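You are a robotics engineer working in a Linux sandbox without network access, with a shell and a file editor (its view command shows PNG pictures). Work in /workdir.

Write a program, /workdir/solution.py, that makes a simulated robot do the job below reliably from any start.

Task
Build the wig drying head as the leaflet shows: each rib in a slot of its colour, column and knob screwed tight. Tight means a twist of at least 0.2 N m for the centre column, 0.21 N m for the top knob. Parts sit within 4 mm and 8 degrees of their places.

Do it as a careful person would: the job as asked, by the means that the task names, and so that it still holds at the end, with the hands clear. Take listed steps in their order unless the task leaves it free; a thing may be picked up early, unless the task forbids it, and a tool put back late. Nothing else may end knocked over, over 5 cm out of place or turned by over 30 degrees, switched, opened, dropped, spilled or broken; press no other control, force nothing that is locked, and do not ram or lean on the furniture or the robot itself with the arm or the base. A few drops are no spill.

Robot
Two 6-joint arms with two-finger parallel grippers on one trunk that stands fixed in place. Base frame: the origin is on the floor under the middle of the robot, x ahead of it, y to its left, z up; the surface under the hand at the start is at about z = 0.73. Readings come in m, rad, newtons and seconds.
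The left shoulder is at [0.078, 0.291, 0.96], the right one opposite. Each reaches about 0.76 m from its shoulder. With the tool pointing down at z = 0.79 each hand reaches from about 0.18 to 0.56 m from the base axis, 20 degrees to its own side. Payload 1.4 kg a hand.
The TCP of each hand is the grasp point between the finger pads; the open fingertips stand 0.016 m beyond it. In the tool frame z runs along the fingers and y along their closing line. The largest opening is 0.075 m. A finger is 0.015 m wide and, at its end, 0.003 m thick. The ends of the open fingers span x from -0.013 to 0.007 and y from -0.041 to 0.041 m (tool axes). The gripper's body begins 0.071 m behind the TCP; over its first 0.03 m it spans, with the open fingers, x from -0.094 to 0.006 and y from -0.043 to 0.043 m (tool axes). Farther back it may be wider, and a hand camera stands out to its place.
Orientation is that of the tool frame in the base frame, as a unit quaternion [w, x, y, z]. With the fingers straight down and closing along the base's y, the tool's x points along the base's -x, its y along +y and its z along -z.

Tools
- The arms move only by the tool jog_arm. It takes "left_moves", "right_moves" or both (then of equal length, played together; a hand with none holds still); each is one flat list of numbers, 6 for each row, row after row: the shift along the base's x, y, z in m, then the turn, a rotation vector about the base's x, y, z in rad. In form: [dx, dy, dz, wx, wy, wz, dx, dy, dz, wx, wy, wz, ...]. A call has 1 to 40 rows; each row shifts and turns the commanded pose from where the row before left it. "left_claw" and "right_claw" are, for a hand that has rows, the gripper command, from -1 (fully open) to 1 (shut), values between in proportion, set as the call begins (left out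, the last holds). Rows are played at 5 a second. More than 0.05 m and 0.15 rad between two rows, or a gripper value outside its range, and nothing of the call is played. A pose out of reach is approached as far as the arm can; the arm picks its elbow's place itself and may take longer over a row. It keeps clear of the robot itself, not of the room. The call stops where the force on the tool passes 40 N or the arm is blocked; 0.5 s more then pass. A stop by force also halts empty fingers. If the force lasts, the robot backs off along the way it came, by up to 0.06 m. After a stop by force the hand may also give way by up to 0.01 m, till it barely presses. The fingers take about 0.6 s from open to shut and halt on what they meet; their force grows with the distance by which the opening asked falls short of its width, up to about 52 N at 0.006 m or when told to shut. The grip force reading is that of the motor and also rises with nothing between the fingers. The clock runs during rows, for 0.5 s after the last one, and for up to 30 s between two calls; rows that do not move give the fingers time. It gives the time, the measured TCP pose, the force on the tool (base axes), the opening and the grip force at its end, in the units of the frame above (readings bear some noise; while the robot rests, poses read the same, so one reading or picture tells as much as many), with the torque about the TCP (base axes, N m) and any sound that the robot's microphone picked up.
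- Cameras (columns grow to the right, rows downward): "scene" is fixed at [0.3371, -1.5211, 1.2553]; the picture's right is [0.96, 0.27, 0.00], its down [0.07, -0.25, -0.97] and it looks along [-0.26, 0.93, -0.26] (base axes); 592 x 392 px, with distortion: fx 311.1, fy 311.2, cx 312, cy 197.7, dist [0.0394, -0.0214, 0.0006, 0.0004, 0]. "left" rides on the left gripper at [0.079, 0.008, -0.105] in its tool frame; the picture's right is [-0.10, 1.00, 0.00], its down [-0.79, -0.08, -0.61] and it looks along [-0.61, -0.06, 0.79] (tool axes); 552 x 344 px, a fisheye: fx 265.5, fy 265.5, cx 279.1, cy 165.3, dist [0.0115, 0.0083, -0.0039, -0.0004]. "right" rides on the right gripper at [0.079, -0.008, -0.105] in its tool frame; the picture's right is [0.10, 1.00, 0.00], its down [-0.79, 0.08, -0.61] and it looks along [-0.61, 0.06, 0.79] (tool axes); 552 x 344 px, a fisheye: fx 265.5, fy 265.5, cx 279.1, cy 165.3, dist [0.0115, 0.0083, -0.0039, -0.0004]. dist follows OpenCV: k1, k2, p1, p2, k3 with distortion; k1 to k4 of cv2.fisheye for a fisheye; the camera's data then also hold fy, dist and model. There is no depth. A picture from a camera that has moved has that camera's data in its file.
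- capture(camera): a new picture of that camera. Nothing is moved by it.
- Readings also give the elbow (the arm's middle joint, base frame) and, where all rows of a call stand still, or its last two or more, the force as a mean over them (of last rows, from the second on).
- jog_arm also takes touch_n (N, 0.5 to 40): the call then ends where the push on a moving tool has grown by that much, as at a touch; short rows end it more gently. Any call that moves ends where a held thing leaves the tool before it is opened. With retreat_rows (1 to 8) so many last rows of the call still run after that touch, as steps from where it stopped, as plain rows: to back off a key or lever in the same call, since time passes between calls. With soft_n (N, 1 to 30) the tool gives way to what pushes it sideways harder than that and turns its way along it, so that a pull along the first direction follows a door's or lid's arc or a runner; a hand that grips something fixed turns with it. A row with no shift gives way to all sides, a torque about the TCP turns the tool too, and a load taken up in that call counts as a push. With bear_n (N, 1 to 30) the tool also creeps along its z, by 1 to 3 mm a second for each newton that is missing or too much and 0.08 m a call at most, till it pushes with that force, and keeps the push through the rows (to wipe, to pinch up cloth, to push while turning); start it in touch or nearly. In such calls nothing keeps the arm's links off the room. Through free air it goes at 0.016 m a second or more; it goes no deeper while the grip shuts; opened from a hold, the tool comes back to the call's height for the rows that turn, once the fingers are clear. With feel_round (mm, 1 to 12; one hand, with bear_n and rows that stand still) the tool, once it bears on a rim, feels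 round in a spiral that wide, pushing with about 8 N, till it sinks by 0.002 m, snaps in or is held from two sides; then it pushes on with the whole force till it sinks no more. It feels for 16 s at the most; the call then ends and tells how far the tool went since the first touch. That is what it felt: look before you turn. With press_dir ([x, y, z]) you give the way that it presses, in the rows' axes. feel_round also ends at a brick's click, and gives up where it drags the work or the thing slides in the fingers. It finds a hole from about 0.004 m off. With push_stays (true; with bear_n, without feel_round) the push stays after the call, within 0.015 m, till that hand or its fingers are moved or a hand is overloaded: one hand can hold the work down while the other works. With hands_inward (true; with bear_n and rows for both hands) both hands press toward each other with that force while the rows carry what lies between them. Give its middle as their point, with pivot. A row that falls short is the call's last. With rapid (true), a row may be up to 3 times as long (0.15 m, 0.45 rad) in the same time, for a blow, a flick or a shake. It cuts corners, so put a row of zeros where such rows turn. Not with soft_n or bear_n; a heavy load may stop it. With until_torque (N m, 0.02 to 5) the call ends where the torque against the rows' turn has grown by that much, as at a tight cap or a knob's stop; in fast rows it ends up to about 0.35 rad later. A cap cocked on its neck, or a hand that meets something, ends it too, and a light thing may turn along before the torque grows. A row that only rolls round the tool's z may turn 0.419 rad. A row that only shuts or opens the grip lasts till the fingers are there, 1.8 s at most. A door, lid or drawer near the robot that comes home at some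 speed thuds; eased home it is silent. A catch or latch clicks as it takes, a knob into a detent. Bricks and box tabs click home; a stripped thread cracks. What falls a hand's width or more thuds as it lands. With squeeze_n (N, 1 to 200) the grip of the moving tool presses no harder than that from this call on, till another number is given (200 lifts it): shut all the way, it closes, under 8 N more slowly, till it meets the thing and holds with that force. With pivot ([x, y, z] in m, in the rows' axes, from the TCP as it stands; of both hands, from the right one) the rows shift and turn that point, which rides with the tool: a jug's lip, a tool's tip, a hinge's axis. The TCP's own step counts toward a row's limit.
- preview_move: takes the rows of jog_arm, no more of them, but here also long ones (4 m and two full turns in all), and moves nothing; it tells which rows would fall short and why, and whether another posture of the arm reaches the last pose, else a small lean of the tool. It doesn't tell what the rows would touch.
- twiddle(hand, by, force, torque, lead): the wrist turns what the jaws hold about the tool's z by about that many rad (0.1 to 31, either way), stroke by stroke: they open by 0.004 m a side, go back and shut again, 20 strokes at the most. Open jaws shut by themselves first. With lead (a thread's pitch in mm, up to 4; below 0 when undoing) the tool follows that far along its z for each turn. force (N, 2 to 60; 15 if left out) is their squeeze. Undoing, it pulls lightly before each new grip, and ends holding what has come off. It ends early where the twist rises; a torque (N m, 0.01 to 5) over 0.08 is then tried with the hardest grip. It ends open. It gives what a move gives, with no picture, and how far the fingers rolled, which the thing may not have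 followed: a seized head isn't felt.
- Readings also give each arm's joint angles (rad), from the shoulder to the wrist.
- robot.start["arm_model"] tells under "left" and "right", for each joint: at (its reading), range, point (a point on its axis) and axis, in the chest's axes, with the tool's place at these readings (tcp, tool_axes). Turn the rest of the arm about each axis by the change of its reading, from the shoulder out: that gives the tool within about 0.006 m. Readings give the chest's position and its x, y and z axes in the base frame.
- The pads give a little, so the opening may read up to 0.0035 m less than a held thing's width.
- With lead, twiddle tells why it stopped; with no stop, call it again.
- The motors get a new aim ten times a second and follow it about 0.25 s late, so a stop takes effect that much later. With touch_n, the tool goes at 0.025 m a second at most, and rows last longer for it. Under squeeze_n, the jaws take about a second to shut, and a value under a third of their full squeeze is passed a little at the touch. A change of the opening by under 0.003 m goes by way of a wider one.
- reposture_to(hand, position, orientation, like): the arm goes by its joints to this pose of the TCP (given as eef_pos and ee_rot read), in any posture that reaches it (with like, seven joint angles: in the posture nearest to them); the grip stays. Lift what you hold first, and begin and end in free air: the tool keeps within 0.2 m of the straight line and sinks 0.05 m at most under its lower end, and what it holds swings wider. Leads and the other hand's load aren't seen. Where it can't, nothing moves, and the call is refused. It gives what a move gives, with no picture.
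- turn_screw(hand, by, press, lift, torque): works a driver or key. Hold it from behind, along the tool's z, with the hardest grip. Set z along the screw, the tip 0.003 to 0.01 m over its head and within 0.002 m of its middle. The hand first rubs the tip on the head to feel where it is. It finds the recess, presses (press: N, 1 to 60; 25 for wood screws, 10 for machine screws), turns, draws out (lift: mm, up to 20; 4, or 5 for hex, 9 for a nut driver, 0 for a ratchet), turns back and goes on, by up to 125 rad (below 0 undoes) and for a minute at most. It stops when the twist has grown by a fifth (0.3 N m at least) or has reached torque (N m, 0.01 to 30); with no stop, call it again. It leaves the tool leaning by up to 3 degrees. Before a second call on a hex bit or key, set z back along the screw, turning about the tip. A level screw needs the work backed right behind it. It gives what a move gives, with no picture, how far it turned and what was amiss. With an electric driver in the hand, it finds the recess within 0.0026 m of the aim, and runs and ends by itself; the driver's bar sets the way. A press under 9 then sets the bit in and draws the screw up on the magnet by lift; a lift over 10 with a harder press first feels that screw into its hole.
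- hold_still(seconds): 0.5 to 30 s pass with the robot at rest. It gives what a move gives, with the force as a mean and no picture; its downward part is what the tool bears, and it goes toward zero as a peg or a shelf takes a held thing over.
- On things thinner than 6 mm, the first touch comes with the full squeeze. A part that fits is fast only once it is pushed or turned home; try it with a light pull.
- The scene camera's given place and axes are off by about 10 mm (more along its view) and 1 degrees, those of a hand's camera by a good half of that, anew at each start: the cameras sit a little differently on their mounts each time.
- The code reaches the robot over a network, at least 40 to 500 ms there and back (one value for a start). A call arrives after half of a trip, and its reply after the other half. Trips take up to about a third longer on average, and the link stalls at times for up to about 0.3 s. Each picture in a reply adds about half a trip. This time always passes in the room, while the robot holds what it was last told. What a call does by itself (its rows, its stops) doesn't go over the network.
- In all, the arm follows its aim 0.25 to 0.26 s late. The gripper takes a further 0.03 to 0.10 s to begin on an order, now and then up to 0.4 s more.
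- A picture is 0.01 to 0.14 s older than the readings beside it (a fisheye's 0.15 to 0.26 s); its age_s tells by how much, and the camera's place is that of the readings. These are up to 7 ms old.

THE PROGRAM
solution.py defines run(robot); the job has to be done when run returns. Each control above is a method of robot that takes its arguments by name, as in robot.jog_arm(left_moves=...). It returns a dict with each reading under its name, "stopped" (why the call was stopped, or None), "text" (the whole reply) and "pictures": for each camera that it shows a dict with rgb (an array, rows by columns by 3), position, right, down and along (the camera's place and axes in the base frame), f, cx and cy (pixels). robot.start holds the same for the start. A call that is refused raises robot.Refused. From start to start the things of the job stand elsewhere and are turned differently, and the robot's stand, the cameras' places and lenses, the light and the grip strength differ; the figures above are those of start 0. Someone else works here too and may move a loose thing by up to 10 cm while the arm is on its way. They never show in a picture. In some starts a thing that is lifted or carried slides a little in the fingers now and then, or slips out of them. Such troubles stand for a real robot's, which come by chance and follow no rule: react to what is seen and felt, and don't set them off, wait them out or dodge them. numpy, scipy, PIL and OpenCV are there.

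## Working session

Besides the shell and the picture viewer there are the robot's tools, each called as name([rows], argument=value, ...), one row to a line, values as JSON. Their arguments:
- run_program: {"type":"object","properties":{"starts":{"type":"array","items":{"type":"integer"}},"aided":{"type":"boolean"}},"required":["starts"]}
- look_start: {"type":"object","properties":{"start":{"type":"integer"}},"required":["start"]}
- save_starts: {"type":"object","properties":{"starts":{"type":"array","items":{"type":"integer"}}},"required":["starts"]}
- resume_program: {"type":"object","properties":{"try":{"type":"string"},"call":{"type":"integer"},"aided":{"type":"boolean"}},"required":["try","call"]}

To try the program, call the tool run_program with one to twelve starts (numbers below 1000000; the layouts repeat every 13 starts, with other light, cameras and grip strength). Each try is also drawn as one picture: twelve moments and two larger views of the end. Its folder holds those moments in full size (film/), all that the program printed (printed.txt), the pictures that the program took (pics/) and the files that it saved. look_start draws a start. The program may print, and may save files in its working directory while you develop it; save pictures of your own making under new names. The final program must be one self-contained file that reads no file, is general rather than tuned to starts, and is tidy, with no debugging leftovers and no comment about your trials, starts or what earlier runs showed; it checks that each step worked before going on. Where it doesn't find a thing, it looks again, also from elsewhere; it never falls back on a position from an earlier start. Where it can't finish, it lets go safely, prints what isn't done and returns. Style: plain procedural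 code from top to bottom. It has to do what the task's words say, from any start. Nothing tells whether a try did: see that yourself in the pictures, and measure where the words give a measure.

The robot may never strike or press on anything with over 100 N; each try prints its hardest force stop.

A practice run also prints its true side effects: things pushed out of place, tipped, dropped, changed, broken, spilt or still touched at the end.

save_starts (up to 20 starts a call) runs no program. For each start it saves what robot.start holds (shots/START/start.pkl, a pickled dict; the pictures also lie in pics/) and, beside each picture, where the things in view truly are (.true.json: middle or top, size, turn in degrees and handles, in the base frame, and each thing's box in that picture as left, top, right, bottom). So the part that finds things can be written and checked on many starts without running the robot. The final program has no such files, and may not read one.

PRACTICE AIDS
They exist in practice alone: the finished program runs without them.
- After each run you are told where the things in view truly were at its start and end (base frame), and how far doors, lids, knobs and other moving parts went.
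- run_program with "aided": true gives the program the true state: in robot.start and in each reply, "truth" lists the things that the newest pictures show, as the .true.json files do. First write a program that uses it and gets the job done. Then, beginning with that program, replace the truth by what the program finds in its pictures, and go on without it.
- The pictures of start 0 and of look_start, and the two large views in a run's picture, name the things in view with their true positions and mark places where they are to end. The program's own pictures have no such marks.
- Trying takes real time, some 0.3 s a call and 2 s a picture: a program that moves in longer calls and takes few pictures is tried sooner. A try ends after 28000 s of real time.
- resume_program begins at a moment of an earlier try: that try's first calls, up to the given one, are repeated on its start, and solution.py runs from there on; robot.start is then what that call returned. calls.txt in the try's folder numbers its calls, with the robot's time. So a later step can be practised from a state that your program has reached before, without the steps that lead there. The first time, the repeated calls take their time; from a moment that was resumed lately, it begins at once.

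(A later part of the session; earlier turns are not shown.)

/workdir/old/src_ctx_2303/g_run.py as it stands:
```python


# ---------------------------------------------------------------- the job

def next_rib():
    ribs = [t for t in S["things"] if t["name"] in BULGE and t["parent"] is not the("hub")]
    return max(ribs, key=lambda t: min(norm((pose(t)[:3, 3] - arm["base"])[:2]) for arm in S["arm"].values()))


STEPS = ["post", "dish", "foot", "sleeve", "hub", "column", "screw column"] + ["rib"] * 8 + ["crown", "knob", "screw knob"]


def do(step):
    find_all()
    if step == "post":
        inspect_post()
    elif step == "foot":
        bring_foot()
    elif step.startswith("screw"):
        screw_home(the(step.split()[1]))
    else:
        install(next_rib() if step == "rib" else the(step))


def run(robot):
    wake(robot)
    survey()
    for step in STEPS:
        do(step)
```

```bash
cd /workdir && cat src/d_motion.py
```

```text
# ---------------------------------------------------------------- keeping clear

class Trouble(Exception):
    """A step did not work out."""


def skin(corners, spacing):
    """Points all over the surface of a convex hull."""
    points = []
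    for a, b, c in corners[ConvexHull(corners).simplices]:
        n = int(max(norm(a - b), norm(b - c), norm(a - c)) / spacing) + 1
        points += [(i * a + j * b + (n - i - j) * c) / n for i in range(n + 1) for j in range(n + 1 - i)]
    points = np.vstack([corners, points])
    return points[np.unique(np.round(points / spacing), axis=0, return_index=True)[1]]


@lru_cache(None)
def gripper_skin(opening_mm, fine):
    spacings = np.array([20] + [4, 10, 16] * 2) * MM * (1 if fine else 2)
    return np.vstack([skin(piece["corners"], spacing)
                      for piece, spacing in zip(gripper_shape(opening_mm * MM)[1], spacings)])


def load_of(hand, skip=()):
    """The outline points of what a hand holds, in its tool axes."""
    tool = S["tool"][hand]
    held = [t for t in S["things"] if rides_on(t, tool) and not any(t is s for s in skip)]
    return np.vstack([np.zeros((0, 3))] + [put(inv(pose(tool)) @ pose(t), piece["edges"][::3, :3])
                                           for t in held for piece in t["shape"]])


def body(hand, Q, opening, load, fine=False):
    """Spheres (centres for each row of Q, radii) that cover an arm: upper arm, forearm, hand and load."""
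    T, joints, _ = chain(hand, np.atleast_2d(Q) + S["arm"][hand]["bias"])
    T = T @ S["tool"][hand]["place"]
    links = [joints[:, 0] - UP * .03, joints[:, 0] + UP * .02]
    links += [joints[:, k] + (joints[:, k + 1] - joints[:, k]) * share
              for k, n in ((1, 7), (2, 7), (3, 2), (4, 1)) for share in np.arange(n) / n]
    camera = [(0, 0, -.16), (.04, 0, -.14), (.081, .008 if hand == "left" else -.008, -.11)]
    points = np.vstack([camera, gripper_skin(round(opening / MM), fine), load])
    radii = np.r_[.045, .05, .056, [.04] * 6, [.048] * 7, [.038] * 3, .03, .03, .024, np.zeros(len(points) - 3)]
    return np.concatenate([np.stack(links, 1), put(T, points)], 1), radii


def gaps_to_things(centres, radii, things):
    gaps = np.full(centres.shape[:2], .06)
    flat = centres.reshape(-1, 3)
    low = np.flatnonzero(flat[:, 2] < TABLE + .31)
    for thing in things:
        T = pose(thing)
        k = low[np.abs(flat[low, 0] - T[0, 3]) < .18]
        k = k[np.abs(flat[k, 1] - T[1, 3]) < .18]
        P = put(inv(T), flat[k])
        for piece in (p for p in thing["shape"] if "grid" in p):
            margin = .035 + radii[k % len(radii), None]
            near = ((P > piece["corners"].min(0) - margin) & (P < piece["corners"].max(0) + margin)).all(1)
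            gaps.flat[k[near]] = np.minimum(gaps.flat[k[near]], distance(piece, P[near]) - radii[k[near] % len(radii)])
    return gaps.min(1)


def gaps_to_robot(hand, centres, radii, rival, rival_load):
    """Gaps to the trunk, the arm's own upper part and the other arm at the readings in rival."""
    ahead, own = centres[:, 19:], radii[19:]
    plate = norm(np.maximum(np.abs(ahead - [0, 0, .83]) - [.165, .43, .027], 0), axis=-1) - own
    gaps = [plate.min(1), (np.hypot(centres[..., 0], centres[..., 1]) - radii - .05).min(1)]
    gaps += [(norm(ahead[:, :60] - centres[:, k:k + 1], axis=-1) - own[:60] - radii[k]).min(1) for k in (0, 1, 2, 3, 5)]
    if rival is not None:
        other = OTHER[hand]
        points, sizes = body(other, rival, S["arm"][other]["opening"], rival_load)
        radii = radii.copy()
        radii[16:19] = sizes[16:19] = .052  # the robot keeps well away from its wrists
        tree = cKDTree(points[:, 22:].reshape(-1, 3))
        gaps.append((tree.query(centres, distance_upper_bound=.14)[0] - radii - .02).min(1))
        gaps += [(norm(centres - centre, axis=-1) - size - radii - .02).min(1)
                 for centre, size in zip(points[:, 9:22].reshape(-1, 3), np.tile(sizes[9:22], len(points)))]
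    return np.min(gaps, 0)


def outward(poses):
    """How far out over the table hands at these poses reach; up to 1, they stay out of its unseen back part."""
    P = put(poses, [(0, 0, 0), (-.094, 0, -.072), (-.04, 0, -.2), (.1, 0, -.11)])
    return np.hypot(P[..., 0] + .1 - .5 * (P[..., 2] - .82).clip(0, .2), P[..., 1] * .7).max(1) / .66


def clearance(hand, Q, opening=None, load=None, skip=(), rival=None, fine=False):
    """For each row of Q, the gaps to the table, to the things that are not skipped and to the robot."""
    opening = S["arm"][hand]["opening"] if opening is None else opening
    centres, radii = body(hand, Q, opening, load_of(hand) if load is None else load, fine)
    things = [t for t in S["things"] if not any(rides_on(t, s) for s in [*skip, *S["tool"].values()])]
    return np.c_[(centres[:, 2:, 2] - radii[2:]).min(1) - TABLE, gaps_to_things(centres, radii, things),
                 gaps_to_robot(hand, centres, radii, rival, load_of(OTHER[hand], skip))]


# ---------------------------------------------------------------- moving

def note(reply):
    """Takes in a reply's readings. The tool's pose reads finer than the joints do, so both are used."""
    S["reply"] = reply
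    for hand, arm in S["arm"].items():
        q = np.array(reply[hand + "_joint angles"])[JOINTS]
        T, points, axes = chain(hand, q[None])
        weight = np.array([8, 8, 8, .7, .7, .7])
        J = jacobian(T, points, axes)[0] * weight[:, None]
        q += np.linalg.solve(J.T @ J + np.eye(6), J.T @ (gap(T[0], told_pose(reply, hand)) * weight))
        change = np.abs(q - arm["q"]).max()
        if change > .002:
            doubt(S["tool"][hand], min(.4 + 4 * change, 1.5), min(.06 + .6 * change, .25), add=True)
            if S["held"][hand] is not None:
                doubt(S["held"][hand], .15, .15, add=True)
        arm.update(q=q, opening=round(reply[hand + "_opening"], 4))


def rows_between(hand, aims, speed):
    """Rows for jog_arm that follow straight lines in joint space."""
    fine = np.vstack([np.linspace(a, b, 25) for a, b in zip(aims, aims[1:])])
    T = chain(hand, fine)[0]
    steps = gap(T[:-1], T[1:])
    length = np.maximum(norm(steps[:, :3], axis=1) / .048, norm(steps[:, 3:], axis=1) / .145)
    time = np.r_[0, np.cumsum(length / speed + 1e-9)]
    ticks = np.linspace(0, time[-1], int(time[-1]) + 2)
    T = chain(hand, np.array([np.interp(ticks, time, q) for q in fine.T]).T)[0]
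    return gap(T[:-1], T[1:])


def play(hand, rows, opening=None, **options):
    """Sends rows to the robot; the arm's aim has been set to where they end."""
    arm = S["arm"][hand]
    if opening is not None:
        options[hand + "_claw"] = float(np.clip(1 - 2 * opening / OPEN, -1, 1))
    rows = np.diff(np.cumsum(rows, 0).round(4), axis=0, prepend=0)  # the robot keeps four decimals
    for first in range(0, len(rows), 40):
        try:
            note(S["robot"].jog_arm(**{hand + "_moves": rows[first:first + 40].ravel().tolist()}, **options))
            why = S["reply"]["stopped"] or (hand + " hand out of reach" in S["reply"]["text"] and "out of reach")
        except S["robot"].Refused as refusal:
            why = str(refusal)
        if why:
            lead = arm["lead"] * (not S["reply"]["stopped"])  # the command now lies where the hand has got to
            arm.update(aim=arm["q"] + lead, goal=arm["q"], lead=lead)
            raise Trouble(f"the {hand} hand was stopped: {why}")


def drive(hand, Q, speed=1, opening=None, push=(0, 0, 0), halts=False, wait=0, **options):
    """Leads the joints through the readings Q, aiming ahead by their slack and by what a push (N) bends them.

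    With halts, the hand stands still for a moment at each; it stands still for wait rows at first."""
    arm = S["arm"][hand]
    rows, aims, last, lead = [np.zeros((wait, 6))], [arm["aim"]], arm["q"], arm["lead"]
    for k, (q, force) in enumerate(zip(Q, np.broadcast_to(push, (len(Q), 3)))):
        lead, before = np.where(np.abs(q - last) > .001, np.sign(q - last) * SLACK, lead), lead
        ahead = lead + force @ jacobian(*chain(hand, q[None]))[0, :3] / SPRING
        aims += [aims[-1] + lead - before + (q - last) * .1, q + ahead]
        last = q
        if halts or k == len(Q) - 1:
            rows += [rows_between(hand, aims, speed), np.zeros((int(halts), 6))]
            aims = aims[-1:]
    arm.update(aim=aims[-1], goal=last, lead=lead)
    play(hand, np.vstack(rows), opening, **options, **{"rapid": True} if speed > 1 else {})


def reachable(hand, poses):
    Q, room = joints_for(hand, poses)
    if room.min() < 0:
        raise Trouble(f"out of the {hand} arm's reach")
    return Q


def glide(hand, poses, speed=.4, **options):
    """Leads the tool along straight lines through true poses."""
    way, last = [], pose(S["tool"][hand])
    for T in poses:
        step = gap(last, T)
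        n = int(max(norm(step[:3]) / .025, norm(step[3:]) / .15)) + 1
        way += [frame(last[:3, 3] + step[:3] * s, rot(step[3:] * s) @ last[:3, :3]) for s in np.arange(1, n + 1) / n]
        last = T
    drive(hand, reachable(hand, way), speed, **options)


def back_off(hand, length=.035):
    """Draws the tool back along its fingers, as far as the arm reaches."""
    Q, room = joints_for(hand, [pose(S["tool"][hand]) @ level(z=-length * share) for share in (.25, .5, .75, 1)])
    if room[0] > .01:
        with suppress(Trouble):
            drive(hand, Q[np.minimum.accumulate(room) > .01], .4)


def learn(hand, share=.3):
    """After a move through free air, puts a share of its error down to a drift of the robot's command."""
    arm = S["arm"][hand]
    arm["aim"] = arm["aim"] + share * np.clip(arm["q"] - arm["goal"], -.03, .03)


def home_in(hand, goal, speed=.4, near=.0018):
    """Leads the tool to a true pose in free air, and makes up for it if it misses by more than near."""
    glide(hand, [goal], speed)
    for _ in range(2):
        if norm(gap(pose(S["tool"][hand]), goal)[:3]) > near:
            learn(hand, .6)
            drive(hand, reachable(hand, goal))
    learn(hand)


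def set_fingers(hand, opening, **options):
    with suppress(Trouble):  # a hand under strain may be reported short of its pose; the fingers move all the same
        play(hand, np.zeros((1, 6)), opening, **options)


def find_way(hand, goal, opening, wary):
    """Readings on a clear way to the goal, found by growing a tree from either end; wary widens the robot."""
    arm, dice = S["arm"][hand], S["dice"]
    load, rival = load_of(hand), S["arm"][OTHER[hand]]["q"]
    lever = np.array([.45, .45, .35, .2, .15, .1])  # about how far a joint moves the hand
    ends = np.array([arm["q"], goal])

    def gaps(Q):
        return clearance(hand, Q, max(opening, arm["opening"]), load, rival=rival) + [0, 0, .012 - wary]

    def advance(a, b):
        """The readings on the line from a to b, as far as it is clear."""
        line = np.linspace(a, b, int(norm((b - a) * lever) / .015) + 2)
        for first in range(0, len(line), 8):
            Q = line[first:first + 8]
            apart = np.maximum(norm((Q[:, None] - ends) * lever, axis=-1)[..., None] - near, 0)
            clear = (gaps(Q) >= np.minimum(margin, (at_ends - .003 + .25 * apart).min(1))).all(1)
            clear &= outward(tool_poses(hand, Q)) < bound
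            if not clear.all():
                return line[:max(first + np.argmin(clear) - 1, 1)]
        return line

    def grow(tree, target):
        way = min(tree, key=lambda w: norm((w[-1] - target) * lever))
        tree.append(way + [advance(way[-1], target)[-1]])
        return tree[-1]

    def straighten(way):
        for k in range(len(way) - 1, 0, -1):
            if k == 1 or np.array_equal(advance(way[0], way[k])[-1], way[k]):
                return [way[k]] + straighten(way[k:])
        return []

    at_ends, bound = gaps(ends), max(outward(tool_poses(hand, ends)).max() + .03, 1)
    raised, room = joints_for(hand, [shifted(T, UP * up) for up in (.06, .12, .18) for T in tool_poses(hand, ends)])
    trees = [[[q]] for q in ends]
    for turn in range(-1, 400):
        margin, near = (.022, .04) if turn < 60 else (.014, .1)
        side = turn % 2
        target = ends[side] + (ends[1 - side] - ends[side]) * dice.uniform(0, .6) + dice.normal(0, .07, 6) / lever
        if turn < 6:
            target = raised[turn] if turn >= 0 and room[turn] > .04 else ends[side]
        way = grow(trees[side], np.clip(target, np.minimum(arm["low"] + .04, ends.min(0)),
                                        np.maximum(arm["high"] - .04, ends.max(0))))
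        back = grow(trees[1 - side], way[-1])
        if np.array_equal(back[-1], way[-1]):
            way = way + back[-2::-1]
            return straighten(way[::-1] if side else way)
    raise Trouble(f"no clear way for the {hand} hand")


def permitted(hand, way):
    """Asks the robot whether it would follow a way without meeting itself."""
    aims = [S["arm"][hand]["aim"], *way]
    rows = rows_between(hand, aims, max(1, len(rows_between(hand, aims, 1)) / 38))
    return "fall short" not in S["robot"].preview_move(**{hand + "_moves": rows.ravel().tolist()})["text"]


def untangle():
    """Takes a hand that is close to the other or to the robot a small step away, in a direction that is permitted."""
    steps = unit(S["dice"].normal(size=(60, 3))) * .03
    moves = []
    for hand in HANDS:
        arm, rival = S["arm"][hand], S["arm"][OTHER[hand]]["q"]
        now = clearance(hand, arm["q"], rival=rival)[0]
        Q, room = joints_for(hand, [shifted(pose(S["tool"][hand]), step) for step in steps])
        for q, gaps in zip(Q[room > .02], clearance(hand, Q, rival=rival)[room > .02]):
            if now[2] < .045 and (gaps > np.minimum(now, [.01, .01, 1])).all():
                moves.append((gaps[2] - now[2] - .02 * (S["held"][hand] is not None), hand, q))
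    for _, hand, q in sorted(moves, key=lambda move: -move[0])[:30:2]:
        if permitted(hand, [q]):
            with suppress(Trouble):
                return drive(hand, [q], .4)


def travel(hand, goal, opening=None, shoo=True):
    """Moves to the readings by a clear way; with shoo, the other hand is sent to its rest if it bars the way."""
    arm = S["arm"][hand]
    for attempt in range(3):
        try:
            ways = (find_way(hand, goal, opening or arm["opening"], wary) for wary in (0, .012, .025))
            way = next((way for way in ways if permitted(hand, way)), None)
            if way is None:
                raise Trouble(f"the {hand} arm would meet the robot")
            drive(hand, way, opening=opening, halts=True)
            return learn(hand)
        except Trouble:
            if attempt == 1 + shoo:
                raise
        untangle()
        if shoo and attempt == 0:
            rest(OTHER[hand])


def rest(hand):
    side = 1 if hand == "left" else -1
    travel(hand, reachable(hand, pointing([.3, .32 * side, 1.04], 0, 10))[0], shoo=False)


def travel_to_any(hand, goals, opening=None, shoo=True):
    """Moves to the first of the goals to which there is a way."""
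    for goal in goals[:4]:
        try:
            return travel(hand, goal, opening, shoo)
        except Trouble as trouble:
            print(trouble)
    raise Trouble(f"no place for the {hand} hand to go to")


def crowded(hand, Q, berth):
    """Tells whether the other arm comes near any of these readings of the hand."""
    alone = clearance(hand, Q)[:, 2].min()
    return clearance(hand, Q, rival=S["arm"][OTHER[hand]]["q"])[:, 2].min() < min(berth, alone)


def make_room(hand, Q):
    if crowded(hand, Q, .035):
        rest(OTHER[hand])


def viewpoints(hand, focus, nearest, farthest, rival=(), lowest=TABLE):
    """Clear readings from which the hand's camera looks at the focus past the fingers."""
    arm, dice = S["arm"][hand], S["dice"]
    bearing = np.degrees(np.arctan2(*(focus - arm["base"])[1::-1]))
    others = np.vstack([S["arm"][OTHER[hand]]["q"], *rival])
    found = np.zeros((0, 6))
    for attempt in range(12):
        poses = np.array([pointing([0, 0, 0], bearing + heading, pitch) @ level(yaw=roll)
                          for heading, pitch, roll in dice.uniform([-120, -20, -25], [120, 80, 25], (400, 3))])
        sight = unit(dice.uniform([-.42, -.15, 1], [-.1, .15, 1], (400, 3)))
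        sight *= dice.uniform(nearest, farthest + .012 * attempt, (400, 1))
        poses[:, :3, 3] = focus - np.einsum("nij,nj->ni", poses[:, :3, :3], sight + S["camera"][hand]["place"][:3, 3])
        poses = poses[(poses[:, 2, 3] > lowest) & (outward(poses) < 1)]
        Q, room = joints_for(hand, poses)
        Q = Q[room > .08]
        if len(Q):
            found = np.vstack([found, Q[(clearance(hand, Q, OPEN, rival=others) > [.03, .025, .028]).all(1)]])
        if len(found) > 40 - 3 * attempt:
            break
    return found[np.argsort(np.abs(found - arm["q"]).max(1))][:40]
```

```bash
cd /workdir && cat src/g_run.py src/e_search.py; cat c7.py; cat ed.py
```

```text
# ---------------------------------------------------------------- the job

STEPS = ["dish", "foot", "sleeve", "hub", "column", "screw column", *["rib"] * 8, "rib check",
         "crown", "knob", "screw knob", "last check"]


def next_rib():
    """The rib that has left its holder already, or else the one that stands farthest from the shoulders."""
    ribs = [t for t in S["things"] if t["name"] in BULGE and not t["seated"]]
    if not ribs:
        raise Trouble("a rib is not to be found")
    return max(ribs, key=lambda t: (bool(keeper_of(t)), t["parent"].get("name") != "holder",
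                                    min(norm((pose(t)[:3, 3] - arm["base"])[:2]) for arm in S["arm"].values())))


def do(step):
    find_all()
    if not the("foot")["read"] and not any(hub["seated"] for hub in named("hub")):
        inspect_post()
    if step == "foot":
        bring_foot()
    elif step.startswith("screw"):
        screw_home(the(step.split()[1]))
    elif step.endswith("check"):
        check_head()
    else:
        install(next_rib() if step == "rib" else the(step))


def take_stock():
    """After a trouble: notes what has left the fingers, and clears the view if something is to be looked for."""
    for hand, thing in S["held"].items():
        if thing is not None and keeper_of(thing) != hand:
            let_go(hand, .016)
        elif thing is not None and holds(hand):
            doubt(thing, 3, 5, add=True)
        elif thing is not None:
            S["held"][hand] = None
            write_off(thing)
    for hand, thing in S["held"].items():
        if thing is not None and S["missing"]:
            rest(hand)


def persist(step):
    """Tries a step again and again, whatever stands in its way. Tells whether it has been done."""
    for _ in range(8):
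        try:
            do(step)
            return True
        except Exception as trouble:
            print(trouble)
        with suppress(Trouble):
            take_stock()
    return False


def put_down(hand):
    """Lowers what a hand holds onto a free spot of the table, upright if it can stand and else as flat as it goes."""
    thing, load, opening = S["held"][hand], load_of(hand), S["arm"][hand]["opening"]
    T = np.array([level(x, y, 0, yaw) @ (inv(thing["place"]) if thing["name"] in ROUND else
                                         pointing([0, 0, 0], 0, pitch) @ level(yaw=roll))
                  for x, y, yaw, pitch, roll in S["dice"].uniform([.25, -.3, -180, -30, -90], [.55, .35, 180, 75, 90],
                                                                  (2000, 5))])
    T[:, 2, 3] += TABLE + .002 - put(T, np.vstack([load, gripper_skin(round(opening / MM), False)]))[..., 2].min(1)
    points = put(T, load)
    middles = points.mean(1)
    room = gaps_to_things(points, np.zeros(len(load)), without(S["things"], thing))
    cost = standing_cost(hand, np.stack([T, shifted(T, UP * .05)], 1), opening, [thing], least=.015)
    goal = T[np.argmin(cost + .05 / room.clip(1e-6) + 50 * (off_table(middles, .13) + middles[:, 2]))]
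    travel(hand, reachable(hand, shifted(goal, UP * .05))[0])
    glide(hand, [goal], .25, push=-UP)
    relax(hand)
    attach(thing, S["table"], inv(pose(S["table"])) @ pose(thing), 3, 3)
    let_go(hand, .03)


def run(robot):
    wake(robot)
    survey()
    steps = list(STEPS)
    while steps and (persist(steps[0]) or steps[0] == "rib check"):  # the last check comes back to the ribs
        steps.pop(0)
    for hand in HANDS:
        for _ in range(3):
            if S["held"][hand] is not None:
                with suppress(Trouble):
                    put_down(hand)
    for hand in HANDS:
        with suppress(Trouble):
            rest(hand)
    print("not done: " + ", ".join(steps) if steps else "the head is built")


# ---------------------------------------------------------------- looking around

@contextmanager
def imagining(readings):
    """Lets the models of the arms stand at other readings for a while."""
    real, P = {hand: S["arm"][hand]["q"] for hand in readings}, S["P"].copy()
    for hand, q in readings.items():
        S["arm"][hand]["q"] = q
    try:
        yield
    finally:
        for hand, q in real.items():
            S["arm"][hand]["q"] = q
        S["P"] = P


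def look_at(hand, points, nearest=.27, farthest=.38, lowest=.93, avoid=()):
    """Looks from a place that shows as many of the points as can be, away from the places in avoid."""
    def worth(q):
        with imagining({hand: q}):
            view = blind_view(hand)
            share = shows(view, points, obstacles_to_sight()).mean()
        fresh = min([norm(view["eye"][:3, 3] - eye) for eye in avoid] + [.15]) / .15
        return share + fresh - .1 * np.abs(q - S["arm"][hand]["q"]).max()

    Q = viewpoints(hand, points.mean(0), nearest, farthest, lowest=lowest)
    travel_to_any(hand, sorted(Q, key=worth, reverse=True), OPEN if S["held"][hand] is None else None)
    return look(hand)


def find_all(tries=12):
    """Looks, from ever new places, until every loose thing has been seen from two of them."""
    tried = []
    for attempt in range(tries):
        unsure = [t for t in S["things"] if t["parent"] is S["table"]
                  and (len(t["proof"]) < 2 or (t["name"] == "holder" and not t["read"]))]
        if unsure and (attempt % 3 < 2 or not S["missing"]):
            thing = unsure[attempt // 3 % len(unsure)]
            points = put(pose(thing), thing["shape"][0]["edges"][::6, :3] * 1.1) + UP * .002
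        elif S["missing"]:
            thing = S["missing"][attempt % len(S["missing"])]
            centre, radius = thing["area"] = ANYWHERE if attempt > 4 else thing["area"]
            centre = np.clip(centre + S["dice"].uniform(-1, 1, 2) * max(radius - .15, 0), [.2, -.4], [.75, .5])
            points = np.c_[centre + S["dice"].uniform(-.11, .11, (80, 2)), np.full(80, TABLE + .02)]
        else:
            return
        hand = "left" if points[:, 1].mean() + S["dice"].uniform(-.1, .1) > 0 else "right"
        if S["held"][hand] is not None:
            hand = OTHER[hand]
        try:
            view = look_at(hand, points, .27, .42, avoid=tried + thing["proof"][:1])
            tried.append(view["eye"][:3, 3])
        except Trouble as trouble:
            print(trouble)


def survey():
    """Scans the table from above with both hands, then makes sure of what has been seen."""
    S["missing"] = [new_thing(name, S["table"], np.eye(4)) for name in LOOSE]
    for hand in HANDS:
        side = 1 if hand == "left" else -1
        if pose(S["tool"][hand])[1, 3] * side < .1:
            with suppress(Trouble):
                rest(hand)
    for hand, *place in (("left", (.26, .19, 1.02), -15, 0), ("left", (.27, .44, 1.02), -55, -5),
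                         ("right", (.37, -.15, 1.02), 20, 10), ("right", (.46, -.3, 1), 5, 15)):
        with suppress(Trouble):
            travel(hand, reachable(hand, pointing(*place))[0], OPEN)
        look(hand)
    find_all(20)


def the(name):
    if not named(name):
        raise Trouble(f"the {name} is not to be found")
    return named(name)[0]


def write_off(thing):
    """Notes that a part has fallen somewhere near where it was last."""
    T = pose(thing)
    attach(thing, S["table"], level(T[0, 3], T[1, 3], 0, yaw_of(T)), 0, 0)
    lose(thing)
    thing.update(area=(T[:2, 3], .25), failed=[])


def inspect_post():
    """Finds how the foot's flat post is turned, from as many sides as it takes. Opposite sides tell the same."""
    foot, yaws, scores, avoid = the("foot"), np.arange(0, 180, 3), 0, []
    plate, _, top = foot["shape"] = S["shapes"]["foot"]
    points = put(pose(foot), [(x, y, z) for x in (-.012, .012) for y in (-.012, .012) for z in (.04, .07, .1)])
    for hand, lead in zip(HANDS * 4, [np.inf, 1.4] + [.7] * 6):
        view = look_at(hand if S["held"][hand] is None else OTHER[hand], points, .19, .25, TABLE + .1, avoid)
        if not seen(foot, view):
            lose(foot)
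            raise Trouble("the foot is not where it was")
        side = (view["eye"] - pose(foot))[:3, 3] * [1, 1, 0]
        avoid += [pose(foot)[:3, 3] + way * side + UP * z for way in (-1, 1) for z in (.1, .16, .22)]
        solids = obstacles_to_sight(without(S["things"], foot))
        scores += np.array([post_score(view, foot, yaw, solids) for yaw in yaws])
        best = yaws[np.argmax(scores)]
        if scores.max() > scores[np.abs((yaws - best + 90) % 180 - 90) > 15].max() + lead:
            break
    foot.update(place=foot["place"] @ level(yaw=best), shape=[plate, *S["shapes"]["post"], top], read=True)
    doubt(foot, [1, 1, 0], [0, 0, 2.5])
"""how many turns does find_way need in the job, and how tight are its ways"""
src=open('/workdir/fake.py').read(); exec(src[:src.index("if __name__=='__main__'")])
import re,builtins
code=open('/workdir/src/d_motion.py').read(); code=re.search(r'^def find_way\(.*?(?=\n\n\n)',code,re.S|re.M).group(0)
exec(code.replace("            return straighten(","            LOG.append((turn,STEP,(at_ends[:,1]*1e3).round().tolist()))\n            return straighten("))
def print(*a,**k): pass
for k in map(int,sys.argv[1:]):
    R=setup(k); LOG=[]
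    try:
        for STEP in STEPS: do(STEP)
    except Trouble as e: builtins.print('TROUBLE',STEP,e)
    builtins.print(k,len(LOG),'direct',sum(l[0]<0 for l in LOG),[l for l in LOG if l[0]>=20],flush=True)
def sub(path,a,b,n=1):
    path=path if '/' in path else [f for f in __import__('glob').glob('/workdir/src/%s_*.py'%path)][0]
    s=open(path).read(); assert s.count(a)>=1,(path,a); assert n==0 or s.count(a)==1,('many',path,a); open(path,'w').write(s.replace(a,b))
def redo(path,name,new):
    """replace a whole top-level def"""
    import re,glob
    path=glob.glob('/workdir/src/%s_*.py'%path)[0]; s=open(path).read()
    m=re.search(r'^def %s\(.*?(?=\n\n\n|\Z)'%name,s,re.S|re.M); assert m,name
    tail=s[m.end():]
    open(path,'w').write(s[:m.start()]+new.strip('\n')+(tail if tail else '\n') if new.strip() else s[:m.start()]+tail.lstrip('\n'))
```

```bash
cd /workdir && sed -n 1,370p src/f_handle.py
```

```text
# ---------------------------------------------------------------- choosing how to hold a part

PINCH = level(z=-.009)  # from the point that the fingertips close on to the tool
ROUND = {"dish": (8, 33), "sleeve": (22, 32), "hub": (16, 35.6), "column": (78, 24.7), "crown": (1.5, 67.6),
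         "knob": (3.5, 30)}  # the height down to which the fingertips reach on a part and its width there, in mm
SPINS = range(0, 360, 15)
HAND_OVER = 1.2  # the cost of changing hands, on the scale of the costs of cramped poses
# For each part: what it goes onto, the height of its seat there, the heights above the seat at which it first
# touches, at which it is free and at which it comes to rest by itself, and the height of its own mouth, in mm.
Mount = namedtuple("Mount", "base seat touch free rest mouth")
MOUNTS = {"dish": Mount("foot", 15.9, 82.4, 96, 0, 0), "sleeve": Mount("foot", 33.9, 64.4, 78, 0, 0),
          "hub": Mount("foot", 74, 24.3, 38, 0, 0), "column": Mount("foot", 99.9, 12.1, 12.1, 5.2, 0),
          "crown": Mount("column", 97, 18, 25, 0, 7), "knob": Mount("column", 110.8, 11.2, 11.2, 8, 0),
          **dict.fromkeys(BULGE, Mount("hub", 0, 12, 12, 0, 0))}


def round_grip(floor, spin, pitch):
    height = floor - put(pointing([0, 0, 0], 0, pitch), [(-4.5, 0, 7.5), (9.5, 0, 7.5)])[:, 2].min()
    return pointing([0, 0, height * MM], spin, pitch)


def width_of(name):
    return (ROUND[name][1] if name in ROUND else 5) * MM


def grips(name):
    """Ways to hold a part: tool poses in its own axes, the width between the fingers, and a cost for each."""
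    if name in ROUND:
        floor, ways = ROUND[name][0], []
        for pitch in (-45, -37, -30, -20, -10, 0, 10, 20, 30, 35, 40, 44, 48, 60, 75, 90):
            ways += [(round_grip(floor, spin, pitch), abs(pitch) / 150) for spin in SPINS]
    else:
        profile, ways = rib_profile(name), []
        for outer, inner in RIB_SPANS:
            x, z = (profile[outer] + profile[inner]) / 2 * MM
            ways += [(pointing([x, 0, z], heading, pitch) @ level(z=.004), z * 4 + abs(pitch) / 300)
                     for heading in (0, 180) for pitch in range(-20, 101, 10)]
    return np.array([way[0] for way in ways]) @ PINCH, width_of(name), np.array([way[1] for way in ways])


def opening_for(width):
    return min(OPEN, width + .016)


def drawn_back(T, length=.045):
    return T @ level(z=-length)


def standing_cost(hand, poses, opening, aim, least=.0012):
    """A cost for each stack of poses that the hand is to pass through, the first being at the thing aimed for."""
    Q, room = joints_for(hand, poses)
    Q, room = Q.reshape(len(poses), -1, 6), room.reshape(len(poses), -1).min(1)
    cost = np.where(room > .04, .06 / np.maximum(room, .04), np.inf)
    for k in range(Q.shape[1]):
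        good = np.flatnonzero(cost < np.inf)
        if len(good):
            gaps = clearance(hand, Q[good, k], opening, np.zeros((0, 3)), skip=aim, fine=k == 0)
            cost[good] += np.where((gaps > [.0005, least, 0]).all(1), (.003 / (gaps[:, 1:] + .002)).sum(1), np.inf)
    return cost


def pick_cost(hand, thing, G, width):
    T = pose(thing) @ G
    return standing_cost(hand, np.stack([T, drawn_back(T), shifted(T, UP * .022)], 1), opening_for(width), [])


def place_cost(hand, thing, seats, G, width):
    """The cost of mounting a part, for each grip and each of its seats."""
    how = MOUNTS[thing["name"]]
    T = (pose(the(how.base)) @ shifted(np.array(seats), UP * how.rest * MM)[None] @ G[:, None]).reshape(-1, 4, 4)
    poses = np.stack([T, drawn_back(T, .035), shifted(T, UP * (how.free - how.rest + 15) * MM)], 1)
    least = .004 if thing["name"] in BULGE and len(G) > 1 else .0012
    return standing_cost(hand, poses, min(OPEN, width + .008), [thing], least).reshape(len(G), -1)


def apart(held, G, width):
    """How near the two grippers come if one holds a part by the grip held and the other takes it by each of G."""
    points = gripper_skin(round(opening_for(width) / MM), False)
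    points = np.vstack([points, [(.1, 0, -.11), (.08, 0, -.085), (0, 0, -.2)]])
    tree = cKDTree(np.vstack([put(held, points), put(drawn_back(held), points)]))
    return np.minimum(*(tree.query(put(T, points), distance_upper_bound=.05)[0].min(1) for T in (G, drawn_back(G))))


def meeting(giver, thing, held, grip):
    """A pose of the giving hand at which a part can change hands with room in all joints; None if there is none."""
    taker, dice, width = OTHER[giver], S["dice"], width_of(thing["name"])
    side = 1 if giver == "left" else -1
    low, high = np.array([.33, -.15, .98, -130, 0, -110]), np.array([.52, .15, 1.14, 30, 120, 110])

    def rated(spots):
        T = np.array([pointing(s[:3], s[3] * side, s[4]) @ level(yaw=s[5]) for s in spots])
        U = T @ inv(held) @ grip
        room = np.minimum(joints_for(giver, T)[1], joints_for(taker, U)[1]).clip(max=.5)
        return room - np.maximum(outward(T), outward(U)).clip(min=1) + 1, T, U

    spots = dice.uniform(low, high, (700, 6))
    for spread in (.12, .06):
        best = spots[np.argsort(-rated(spots)[0])[:12]]
        nearby = np.repeat(best, 15, 0) + dice.normal(0, spread, (180, 6)) * (high - low)
        spots = np.clip(np.vstack([best, nearby]), low, high)
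    room, T, U = rated(spots)
    for k in np.argsort(-room)[:20]:
        QT, giving = joints_for(giver, [T[k], drawn_back(T[k])])
        QU, taking = joints_for(taker, [U[k], drawn_back(U[k])])
        if min(*giving, *taking) > .12:
            load = put(inv(held), thing["shape"][0]["corners"])
            gaps = [clearance(giver, QT, load=load), clearance(taker, QU, opening_for(width))]
            if (np.vstack(gaps) > [.04, .03, .015]).all():
                if clearance(taker, QU, opening_for(width), skip=[thing], rival=QT[0])[:, 2].min() > .002:
                    return T[k]
    return None


def alike(G, grip):
    return norm(gap(G, grip) * [1, 1, 1, .03, .03, .03], axis=-1) < .014


def variety(G, cost, count=14):
    """The cheapest grips, leaving out those that are much like a cheaper one."""
    chosen = []
    for k in np.argsort(cost)[:np.sum(cost < np.inf)]:
        if not any(alike(G[other], G[k]) for other in chosen):
            chosen.append(k)
    return chosen[:count]


def keeper_of(thing):
    return next((hand for hand in HANDS if thing["parent"] is S["tool"][hand]), None)


def shunned(thing, hand, G):
    """A cost for grips that are much like those with which the hand has failed on this part."""
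    return sum(.6 * alike(G, grip) for failed, grip in thing["failed"] if failed == hand)


def choose(thing, seats):
    """Plans the hands and grips that take a part to a seat, or nearer to one: one (hand, grip) or two in turn."""
    name, keeper = thing["name"], keeper_of(thing)
    G, width, liking = grips(name)
    if keeper:
        now = [level(yaw=spin) @ inv(thing["place"]) for spin in (SPINS if name in ROUND else [0])]
        picks = {hand: np.full(len(G) + len(now), np.inf) for hand in HANDS}
        picks[keeper][len(G)] = 0
        G, liking = np.concatenate([G, now]), np.r_[liking, np.zeros(len(now))]
    else:
        picks = {hand: pick_cost(hand, thing, G, width) + liking / 2 + shunned(thing, hand, G) for hand in HANDS}
    places = {hand: place_cost(hand, thing, seats, G, width) + liking[:, None] for hand in HANDS}
    if name in ROUND and name != "hub":  # a round part may end turned any way
        places = {hand: np.repeat(cost.reshape(-1, len(SPINS)).min(1), len(SPINS))[:, None]
                  for hand, cost in places.items()}
    ease = 0
    if name in BULGE:  # seats that the other ribs can't be taken to in one hand are filled first
        others = [t for t in named(name) if t is not thing and not t["seated"]]
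        direct = [(pick_cost(hand, t, G, width)[:, None] + places[hand]).min(0) for t in others for hand in HANDS]
        ease = HAND_OVER + 2 - np.min(direct + [np.full(len(seats), HAND_OVER + 2)], 0)
    places = {hand: cost + ease + np.reshape(shunned(thing, hand, G), (-1, 1)) for hand, cost in places.items()}
    plans = []
    for hand in HANDS:
        total = picks[hand][:, None] + places[hand]
        grip, seat = np.unravel_index(np.argmin(total), total.shape)
        plans.append((total.min(), seat, [(hand, grip)]))
        then = places[OTHER[hand]]
        takes = np.flatnonzero(then.min(1) < np.inf)
        if picks[hand].min() + then.min() + HAND_OVER < plans[-1][0]:
            for first in variety(G, picks[hand]):
                rooms = apart(G[first], G[takes], width).clip(max=.05)
                plans += [(picks[hand][first] + then[k].min() + HAND_OVER + .04 / room - .8, np.argmin(then[k]),
                           [(hand, first), (OTHER[hand], k)]) for k, room in zip(takes, rooms) if room > .027]
    for cost, seat, steps in sorted(plans)[:30]:
        steps = [(hand, G[k]) for hand, k in steps]
        if cost < np.inf and (len(steps) == 1 or meeting(steps[0][0], thing, steps[0][1], steps[1][1]) is not None):
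            return steps, seats[seat]
    for hand in HANDS:  # else the other hand holds the part for a while, so that it can be gripped anew
        wanted = G[places[hand].min(1) < np.inf]
        for first in variety(G, picks[hand], 3) if len(wanted) else ():
            for grip in S["dice"].permutation(G[apart(G[first], G, width) > .03])[:12]:
                if apart(grip, wanted, width).max() > .03 and meeting(hand, thing, G[first], grip) is not None:
                    return [(hand, G[first]), (OTHER[hand], grip)], None
    raise Trouble(f"no way to take the {name} to its place")


# ---------------------------------------------------------------- taking and letting go

def seen(thing, *views):
    """Tells whether any of the views bears out a thing, with all that it carries."""
    known = any(thing is t for t in S["things"])
    return known and max(backing(view["edges"], thing) or 0 for view in views) > .4


def root_of(thing):
    return thing if thing["parent"] is S["table"] else root_of(thing["parent"])


def close_in(hand, thing, grip, width):
    """Brings the open fingers round a part by sight and shuts them."""
    tool, offered = S["tool"][hand], keeper_of(thing)
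    planned = pose(thing) @ grip
    travel(hand, reachable(hand, drawn_back(planned))[0], opening_for(width), shoo=not offered)
    for length in (.02, 0):
        there = seen(root_of(thing) if thing["seated"] else thing, look(hand))
        if offered:
            check_hold(offered)
        if not there or norm(gap(planned, pose(thing) @ grip)[:3]) > .015:
            back_off(hand, .045 - length)
            if not offered and not there:
                lose(root_of(thing))
            raise Trouble(f"the {thing['name']} is not where it was")
        home_in(hand, drawn_back(pose(thing) @ grip, length), .35, near=.002 + length / 4)
    set_fingers(hand, 0)
    if abs(S["arm"][hand]["opening"] + .001 - width) > .0035:
        set_fingers(hand, opening_for(width))
        back_off(hand, .045)
        raise Trouble(f"the fingers did not close on the {thing['name']}")
    place = inv(pose(tool)) @ pose(thing)
    place[1, 3] = inv(grip)[1, 3]
    attach(thing, tool, place, 1.2, 1.2, play=(5, 7))
    S["held"][hand] = thing
    S["arm"][hand]["width"] = width


def relax(hand):
    """Takes the push off the hand, so that it stays where it is when it lets go."""
    arm = S["arm"][hand]
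    rows = rows_between(hand, [arm["aim"], arm["q"]], 1)
    arm.update(aim=arm["q"], goal=arm["q"], lead=np.zeros(6))
    play(hand, rows)


def let_go(hand, extra=.012):
    S["held"][hand] = None
    set_fingers(hand, min(OPEN, S["arm"][hand]["opening"] + extra))
    back_off(hand)


def holds(hand):
    return abs(S["arm"][hand]["opening"] + .001 - S["arm"][hand]["width"]) < .0035


def check_hold(hand):
    if not holds(hand):
        raise Trouble(f"the {S['held'][hand]['name']} has slipped from the fingers")


def take_hold(hand, thing, grip):
    make_room(hand, reachable(hand, [pose(thing) @ grip, drawn_back(pose(thing) @ grip)]))
    close_in(hand, thing, grip, width_of(thing["name"]))
    relax(hand)


def pick(hand, thing, grip):
    take_hold(hand, thing, grip)
    glide(hand, [shifted(pose(S["tool"][hand]), UP * .024)], .25)
    check_hold(hand)


def hand_over(giver, thing, grip):
    taker = OTHER[giver]
    place = meeting(giver, thing, inv(thing["place"]), grip)
    if place is None:
        raise Trouble("no place to change hands")
    readings = reachable(giver, place)
    make_room(giver, readings)
    travel(giver, readings[0])
    check_hold(giver)
    close_in(taker, thing, grip, width_of(thing["name"]))
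    relax(taker)
    let_go(giver, .016)
    check_hold(taker)


# ---------------------------------------------------------------- mounting
# Ways into a seat, in its axes. A row holds the height above the first touch and the offset in x and y (mm), the tilt
# toward x and y and the yaw (degrees), and the push along x, along y and downward (N). The part comes down tilted
# and set off, so that its low side dips in; that side is drawn against its stop, and then the part is set upright.

ROUND_WAY = [(-1, 2, 0, 7.5, 0, 16, 0, 0, 0), (-1, 2, 0, 7.5, 0, 16, 0, 0, 2),
             (-2, -2.5, 0, 7.5, 0, 6, -2.5, 0, 2.3), (-6, -1, 0, 0, 0, 0, -.7, 0, 3)]
THREAD_WAY = [(-1, 2, 0, 7.5, 0, 32, 0, 0, 0), (-1, 2, 0, 7.5, 0, 32, 0, 0, 2), (-2, -2.5, 0, 7.5, 0, 25, -2.5, 0, 2.3),
              (-6, -1, 0, 0, 0, 20, -.7, 0, 3), (-6, 0, 0, 0, 0, 0, 0, 0, 3)]  # the last turn catches the thread
HUB_WAY = [(14, 2.5, 0, 7, 0, 0, 0, 0, 0), (14, 2.5, 0, 7, 0, 0, 0, 0, 1.5),  # over the stud, then over the post
           (11, -2, 0, 7, 0, 0, -1.6, 0, 1.5), (6, 0, 2.5, 2, 6, 0, 0, 0, 0), (-1, .5, 2.5, 2, 6, 0, 0, 0, 1.5),
           (-2, -1, -2, 2, 6, 2.5, -.6, -1.7, 2), (-4, 0, -1, 1, 3, -2.5, 0, -1, 2.5), (-7, 0, 0, 0, 0, 1, 0, 0, 2.5)]
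RIB_WAY = [(0, -2.5, -3.5, 5, 6, 0, 0, 0, 0), (0, -2.5, -3.5, 5, 6, 0, 0, 0, 2.5), (-1, -2.5, 2, 5, 6, 0, 0, 2, 2.3),
           (-1, 2, .5, 5, 4, 2, 3.5, .5, 2), (-3, 1, 0, 2, 1, -2, 2.5, .3, 2.5), (-7, 0, 0, 0, 0, 0, 0, 0, 3)]


def watch(observer, thing, readings):
    """Brings the free hand's camera to where it best tells how the held part stands to its base."""
    worker, base = OTHER[observer], the(MOUNTS[thing["name"]].base)
    nodes = [t for t in S["things"] if rides_on(t, the("foot"))] + [thing]

    def unsure(q):
        with imagining({worker: readings[0], observer: q}):
            S["P"] = expected.copy()
            P = foresee(observer, nodes)
            mouth = pose(thing)[:3, 3]
            twist = twist_of(thing) - twist_of(base)
            A = np.vstack([twist[:3] + cross(twist[3:].T, mouth).T, twist[3:] * .02])
            spread = np.diag(A @ P @ A.T) @ [1, 1, .3, 1, 1, thing["name"] not in ROUND or thing["name"] == "hub"]
        return np.sqrt(spread) + .03 * MM * np.abs(q - S["arm"][observer]["q"]).max()

    with imagining({worker: readings[0]}):
        for node in (thing, *S["tool"].values()):
            doubt(node, 2, .8, add=True)
        expected, focus = foresee(worker, nodes), pose(thing)[:3, 3] + UP * .015
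    travel_to_any(observer, sorted(viewpoints(observer, focus, .19, .3, readings), key=unsure), OPEN, shoo=False)


def over_seat(thing, seat, height, x=0, y=0, tilt_x=0, tilt_y=0, yaw=0):
    """The tool pose that holds a part so many mm above and beside its seat, tilted toward x and y by degrees."""
    how = MOUNTS[thing["name"]]
    T = turned(level(yaw=yaw), np.radians([-tilt_y, tilt_x, 0]), UP * how.mouth * MM)
    return pose(the(how.base)) @ seat @ shifted(T, np.array([x, y, height]) * MM) @ inv(thing["place"])


def standing(thing, seat):
    """Where a part's mouth is, in mm from its seat, and by how many degrees the part leans there."""
    how = MOUNTS[thing["name"]]
    T = inv(pose(the(how.base)) @ seat) @ pose(thing)
    return put(T, UP * how.mouth * MM) / MM - UP * how.mouth, np.degrees(np.arccos(min(1, T[2, 2])))


def sight(hand, thing):
    """Looks with both cameras at the held part and at the head."""
    check_hold(hand)
    foot = the("foot")
    views = [look(OTHER[hand]), look(hand)]
    if not seen(foot, *views):
        lose(foot)
        raise Trouble("the foot is not where it was")
    if not seen(thing, *views):
        raise Trouble(f"the {thing['name']} is not seen in the fingers")


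def ways_in(hand, thing, seat):
    """The mirrored or turned forms of a part's way into its seat that the hand has room for, the easiest first."""
    name = thing["name"]
    how, opening = MOUNTS[name], S["arm"][hand]["opening"]
    if name in BULGE:
        way, forms = RIB_WAY, [np.diag([1, y]) for y in (1, -1)]
    elif name == "hub":
        way, forms = HUB_WAY, [np.diag([x, y]) for x in (1, -1) for y in (1, -1)]
    else:
        way, forms = THREAD_WAY if how.rest else ROUND_WAY, [level(yaw=yaw)[:2, :2] for yaw in range(0, 360, 90)]
    way = np.vstack([np.r_[how.free - how.touch + 7, way[0][1:]], way]) + how.touch * np.eye(9)[0]
    for share in (1, .6, .3):  # of the tilts; less of them where there is no room
        ways = np.array([way @ block_diag(1, form, form * share, share, form, 1) for form in forms])
        poses = np.array([[over_seat(thing, seat, *row[:6]) for row in way[::-1]] for way in ways])
        cost = standing_cost(hand, poses, opening, [thing], least=.0005)
        if name in BULGE:  # a rib's top leans away from its neighbours if it can
            edges, seated = thing["shape"][0]["edges"], [t for t in S["things"] if t["seated"]]
            top = put(poses[:, -2] @ thing["place"], edges[edges[:, 2] > .05, :3])
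            cost += .01 / (gaps_to_things(top, np.zeros(top.shape[1]), seated) + .002)
        if cost.min() < np.inf:
            return ways[np.argsort(cost)][:np.sum(cost < np.inf)]
    raise Trouble(f"no room to start the {name}")


def sweep(hand, thing, seat, way):
    """Readings that the hand passes through: just over a seat, high over it, in it, drawn back and on a way in."""
    how = MOUNTS[thing["name"]]
    poses = [over_seat(thing, seat, height) for height in (how.touch + 6, how.free + 15, how.rest)]
    poses += [drawn_back(poses[2], .035)] + [over_seat(thing, seat, *row[:6]) for row in way[[2, -4, -3]]]
    return reachable(hand, poses)


def follow(hand, thing, seat, way, speed):
    axes = (pose(the(MOUNTS[thing["name"]].base)) @ seat)[:3, :3]
```

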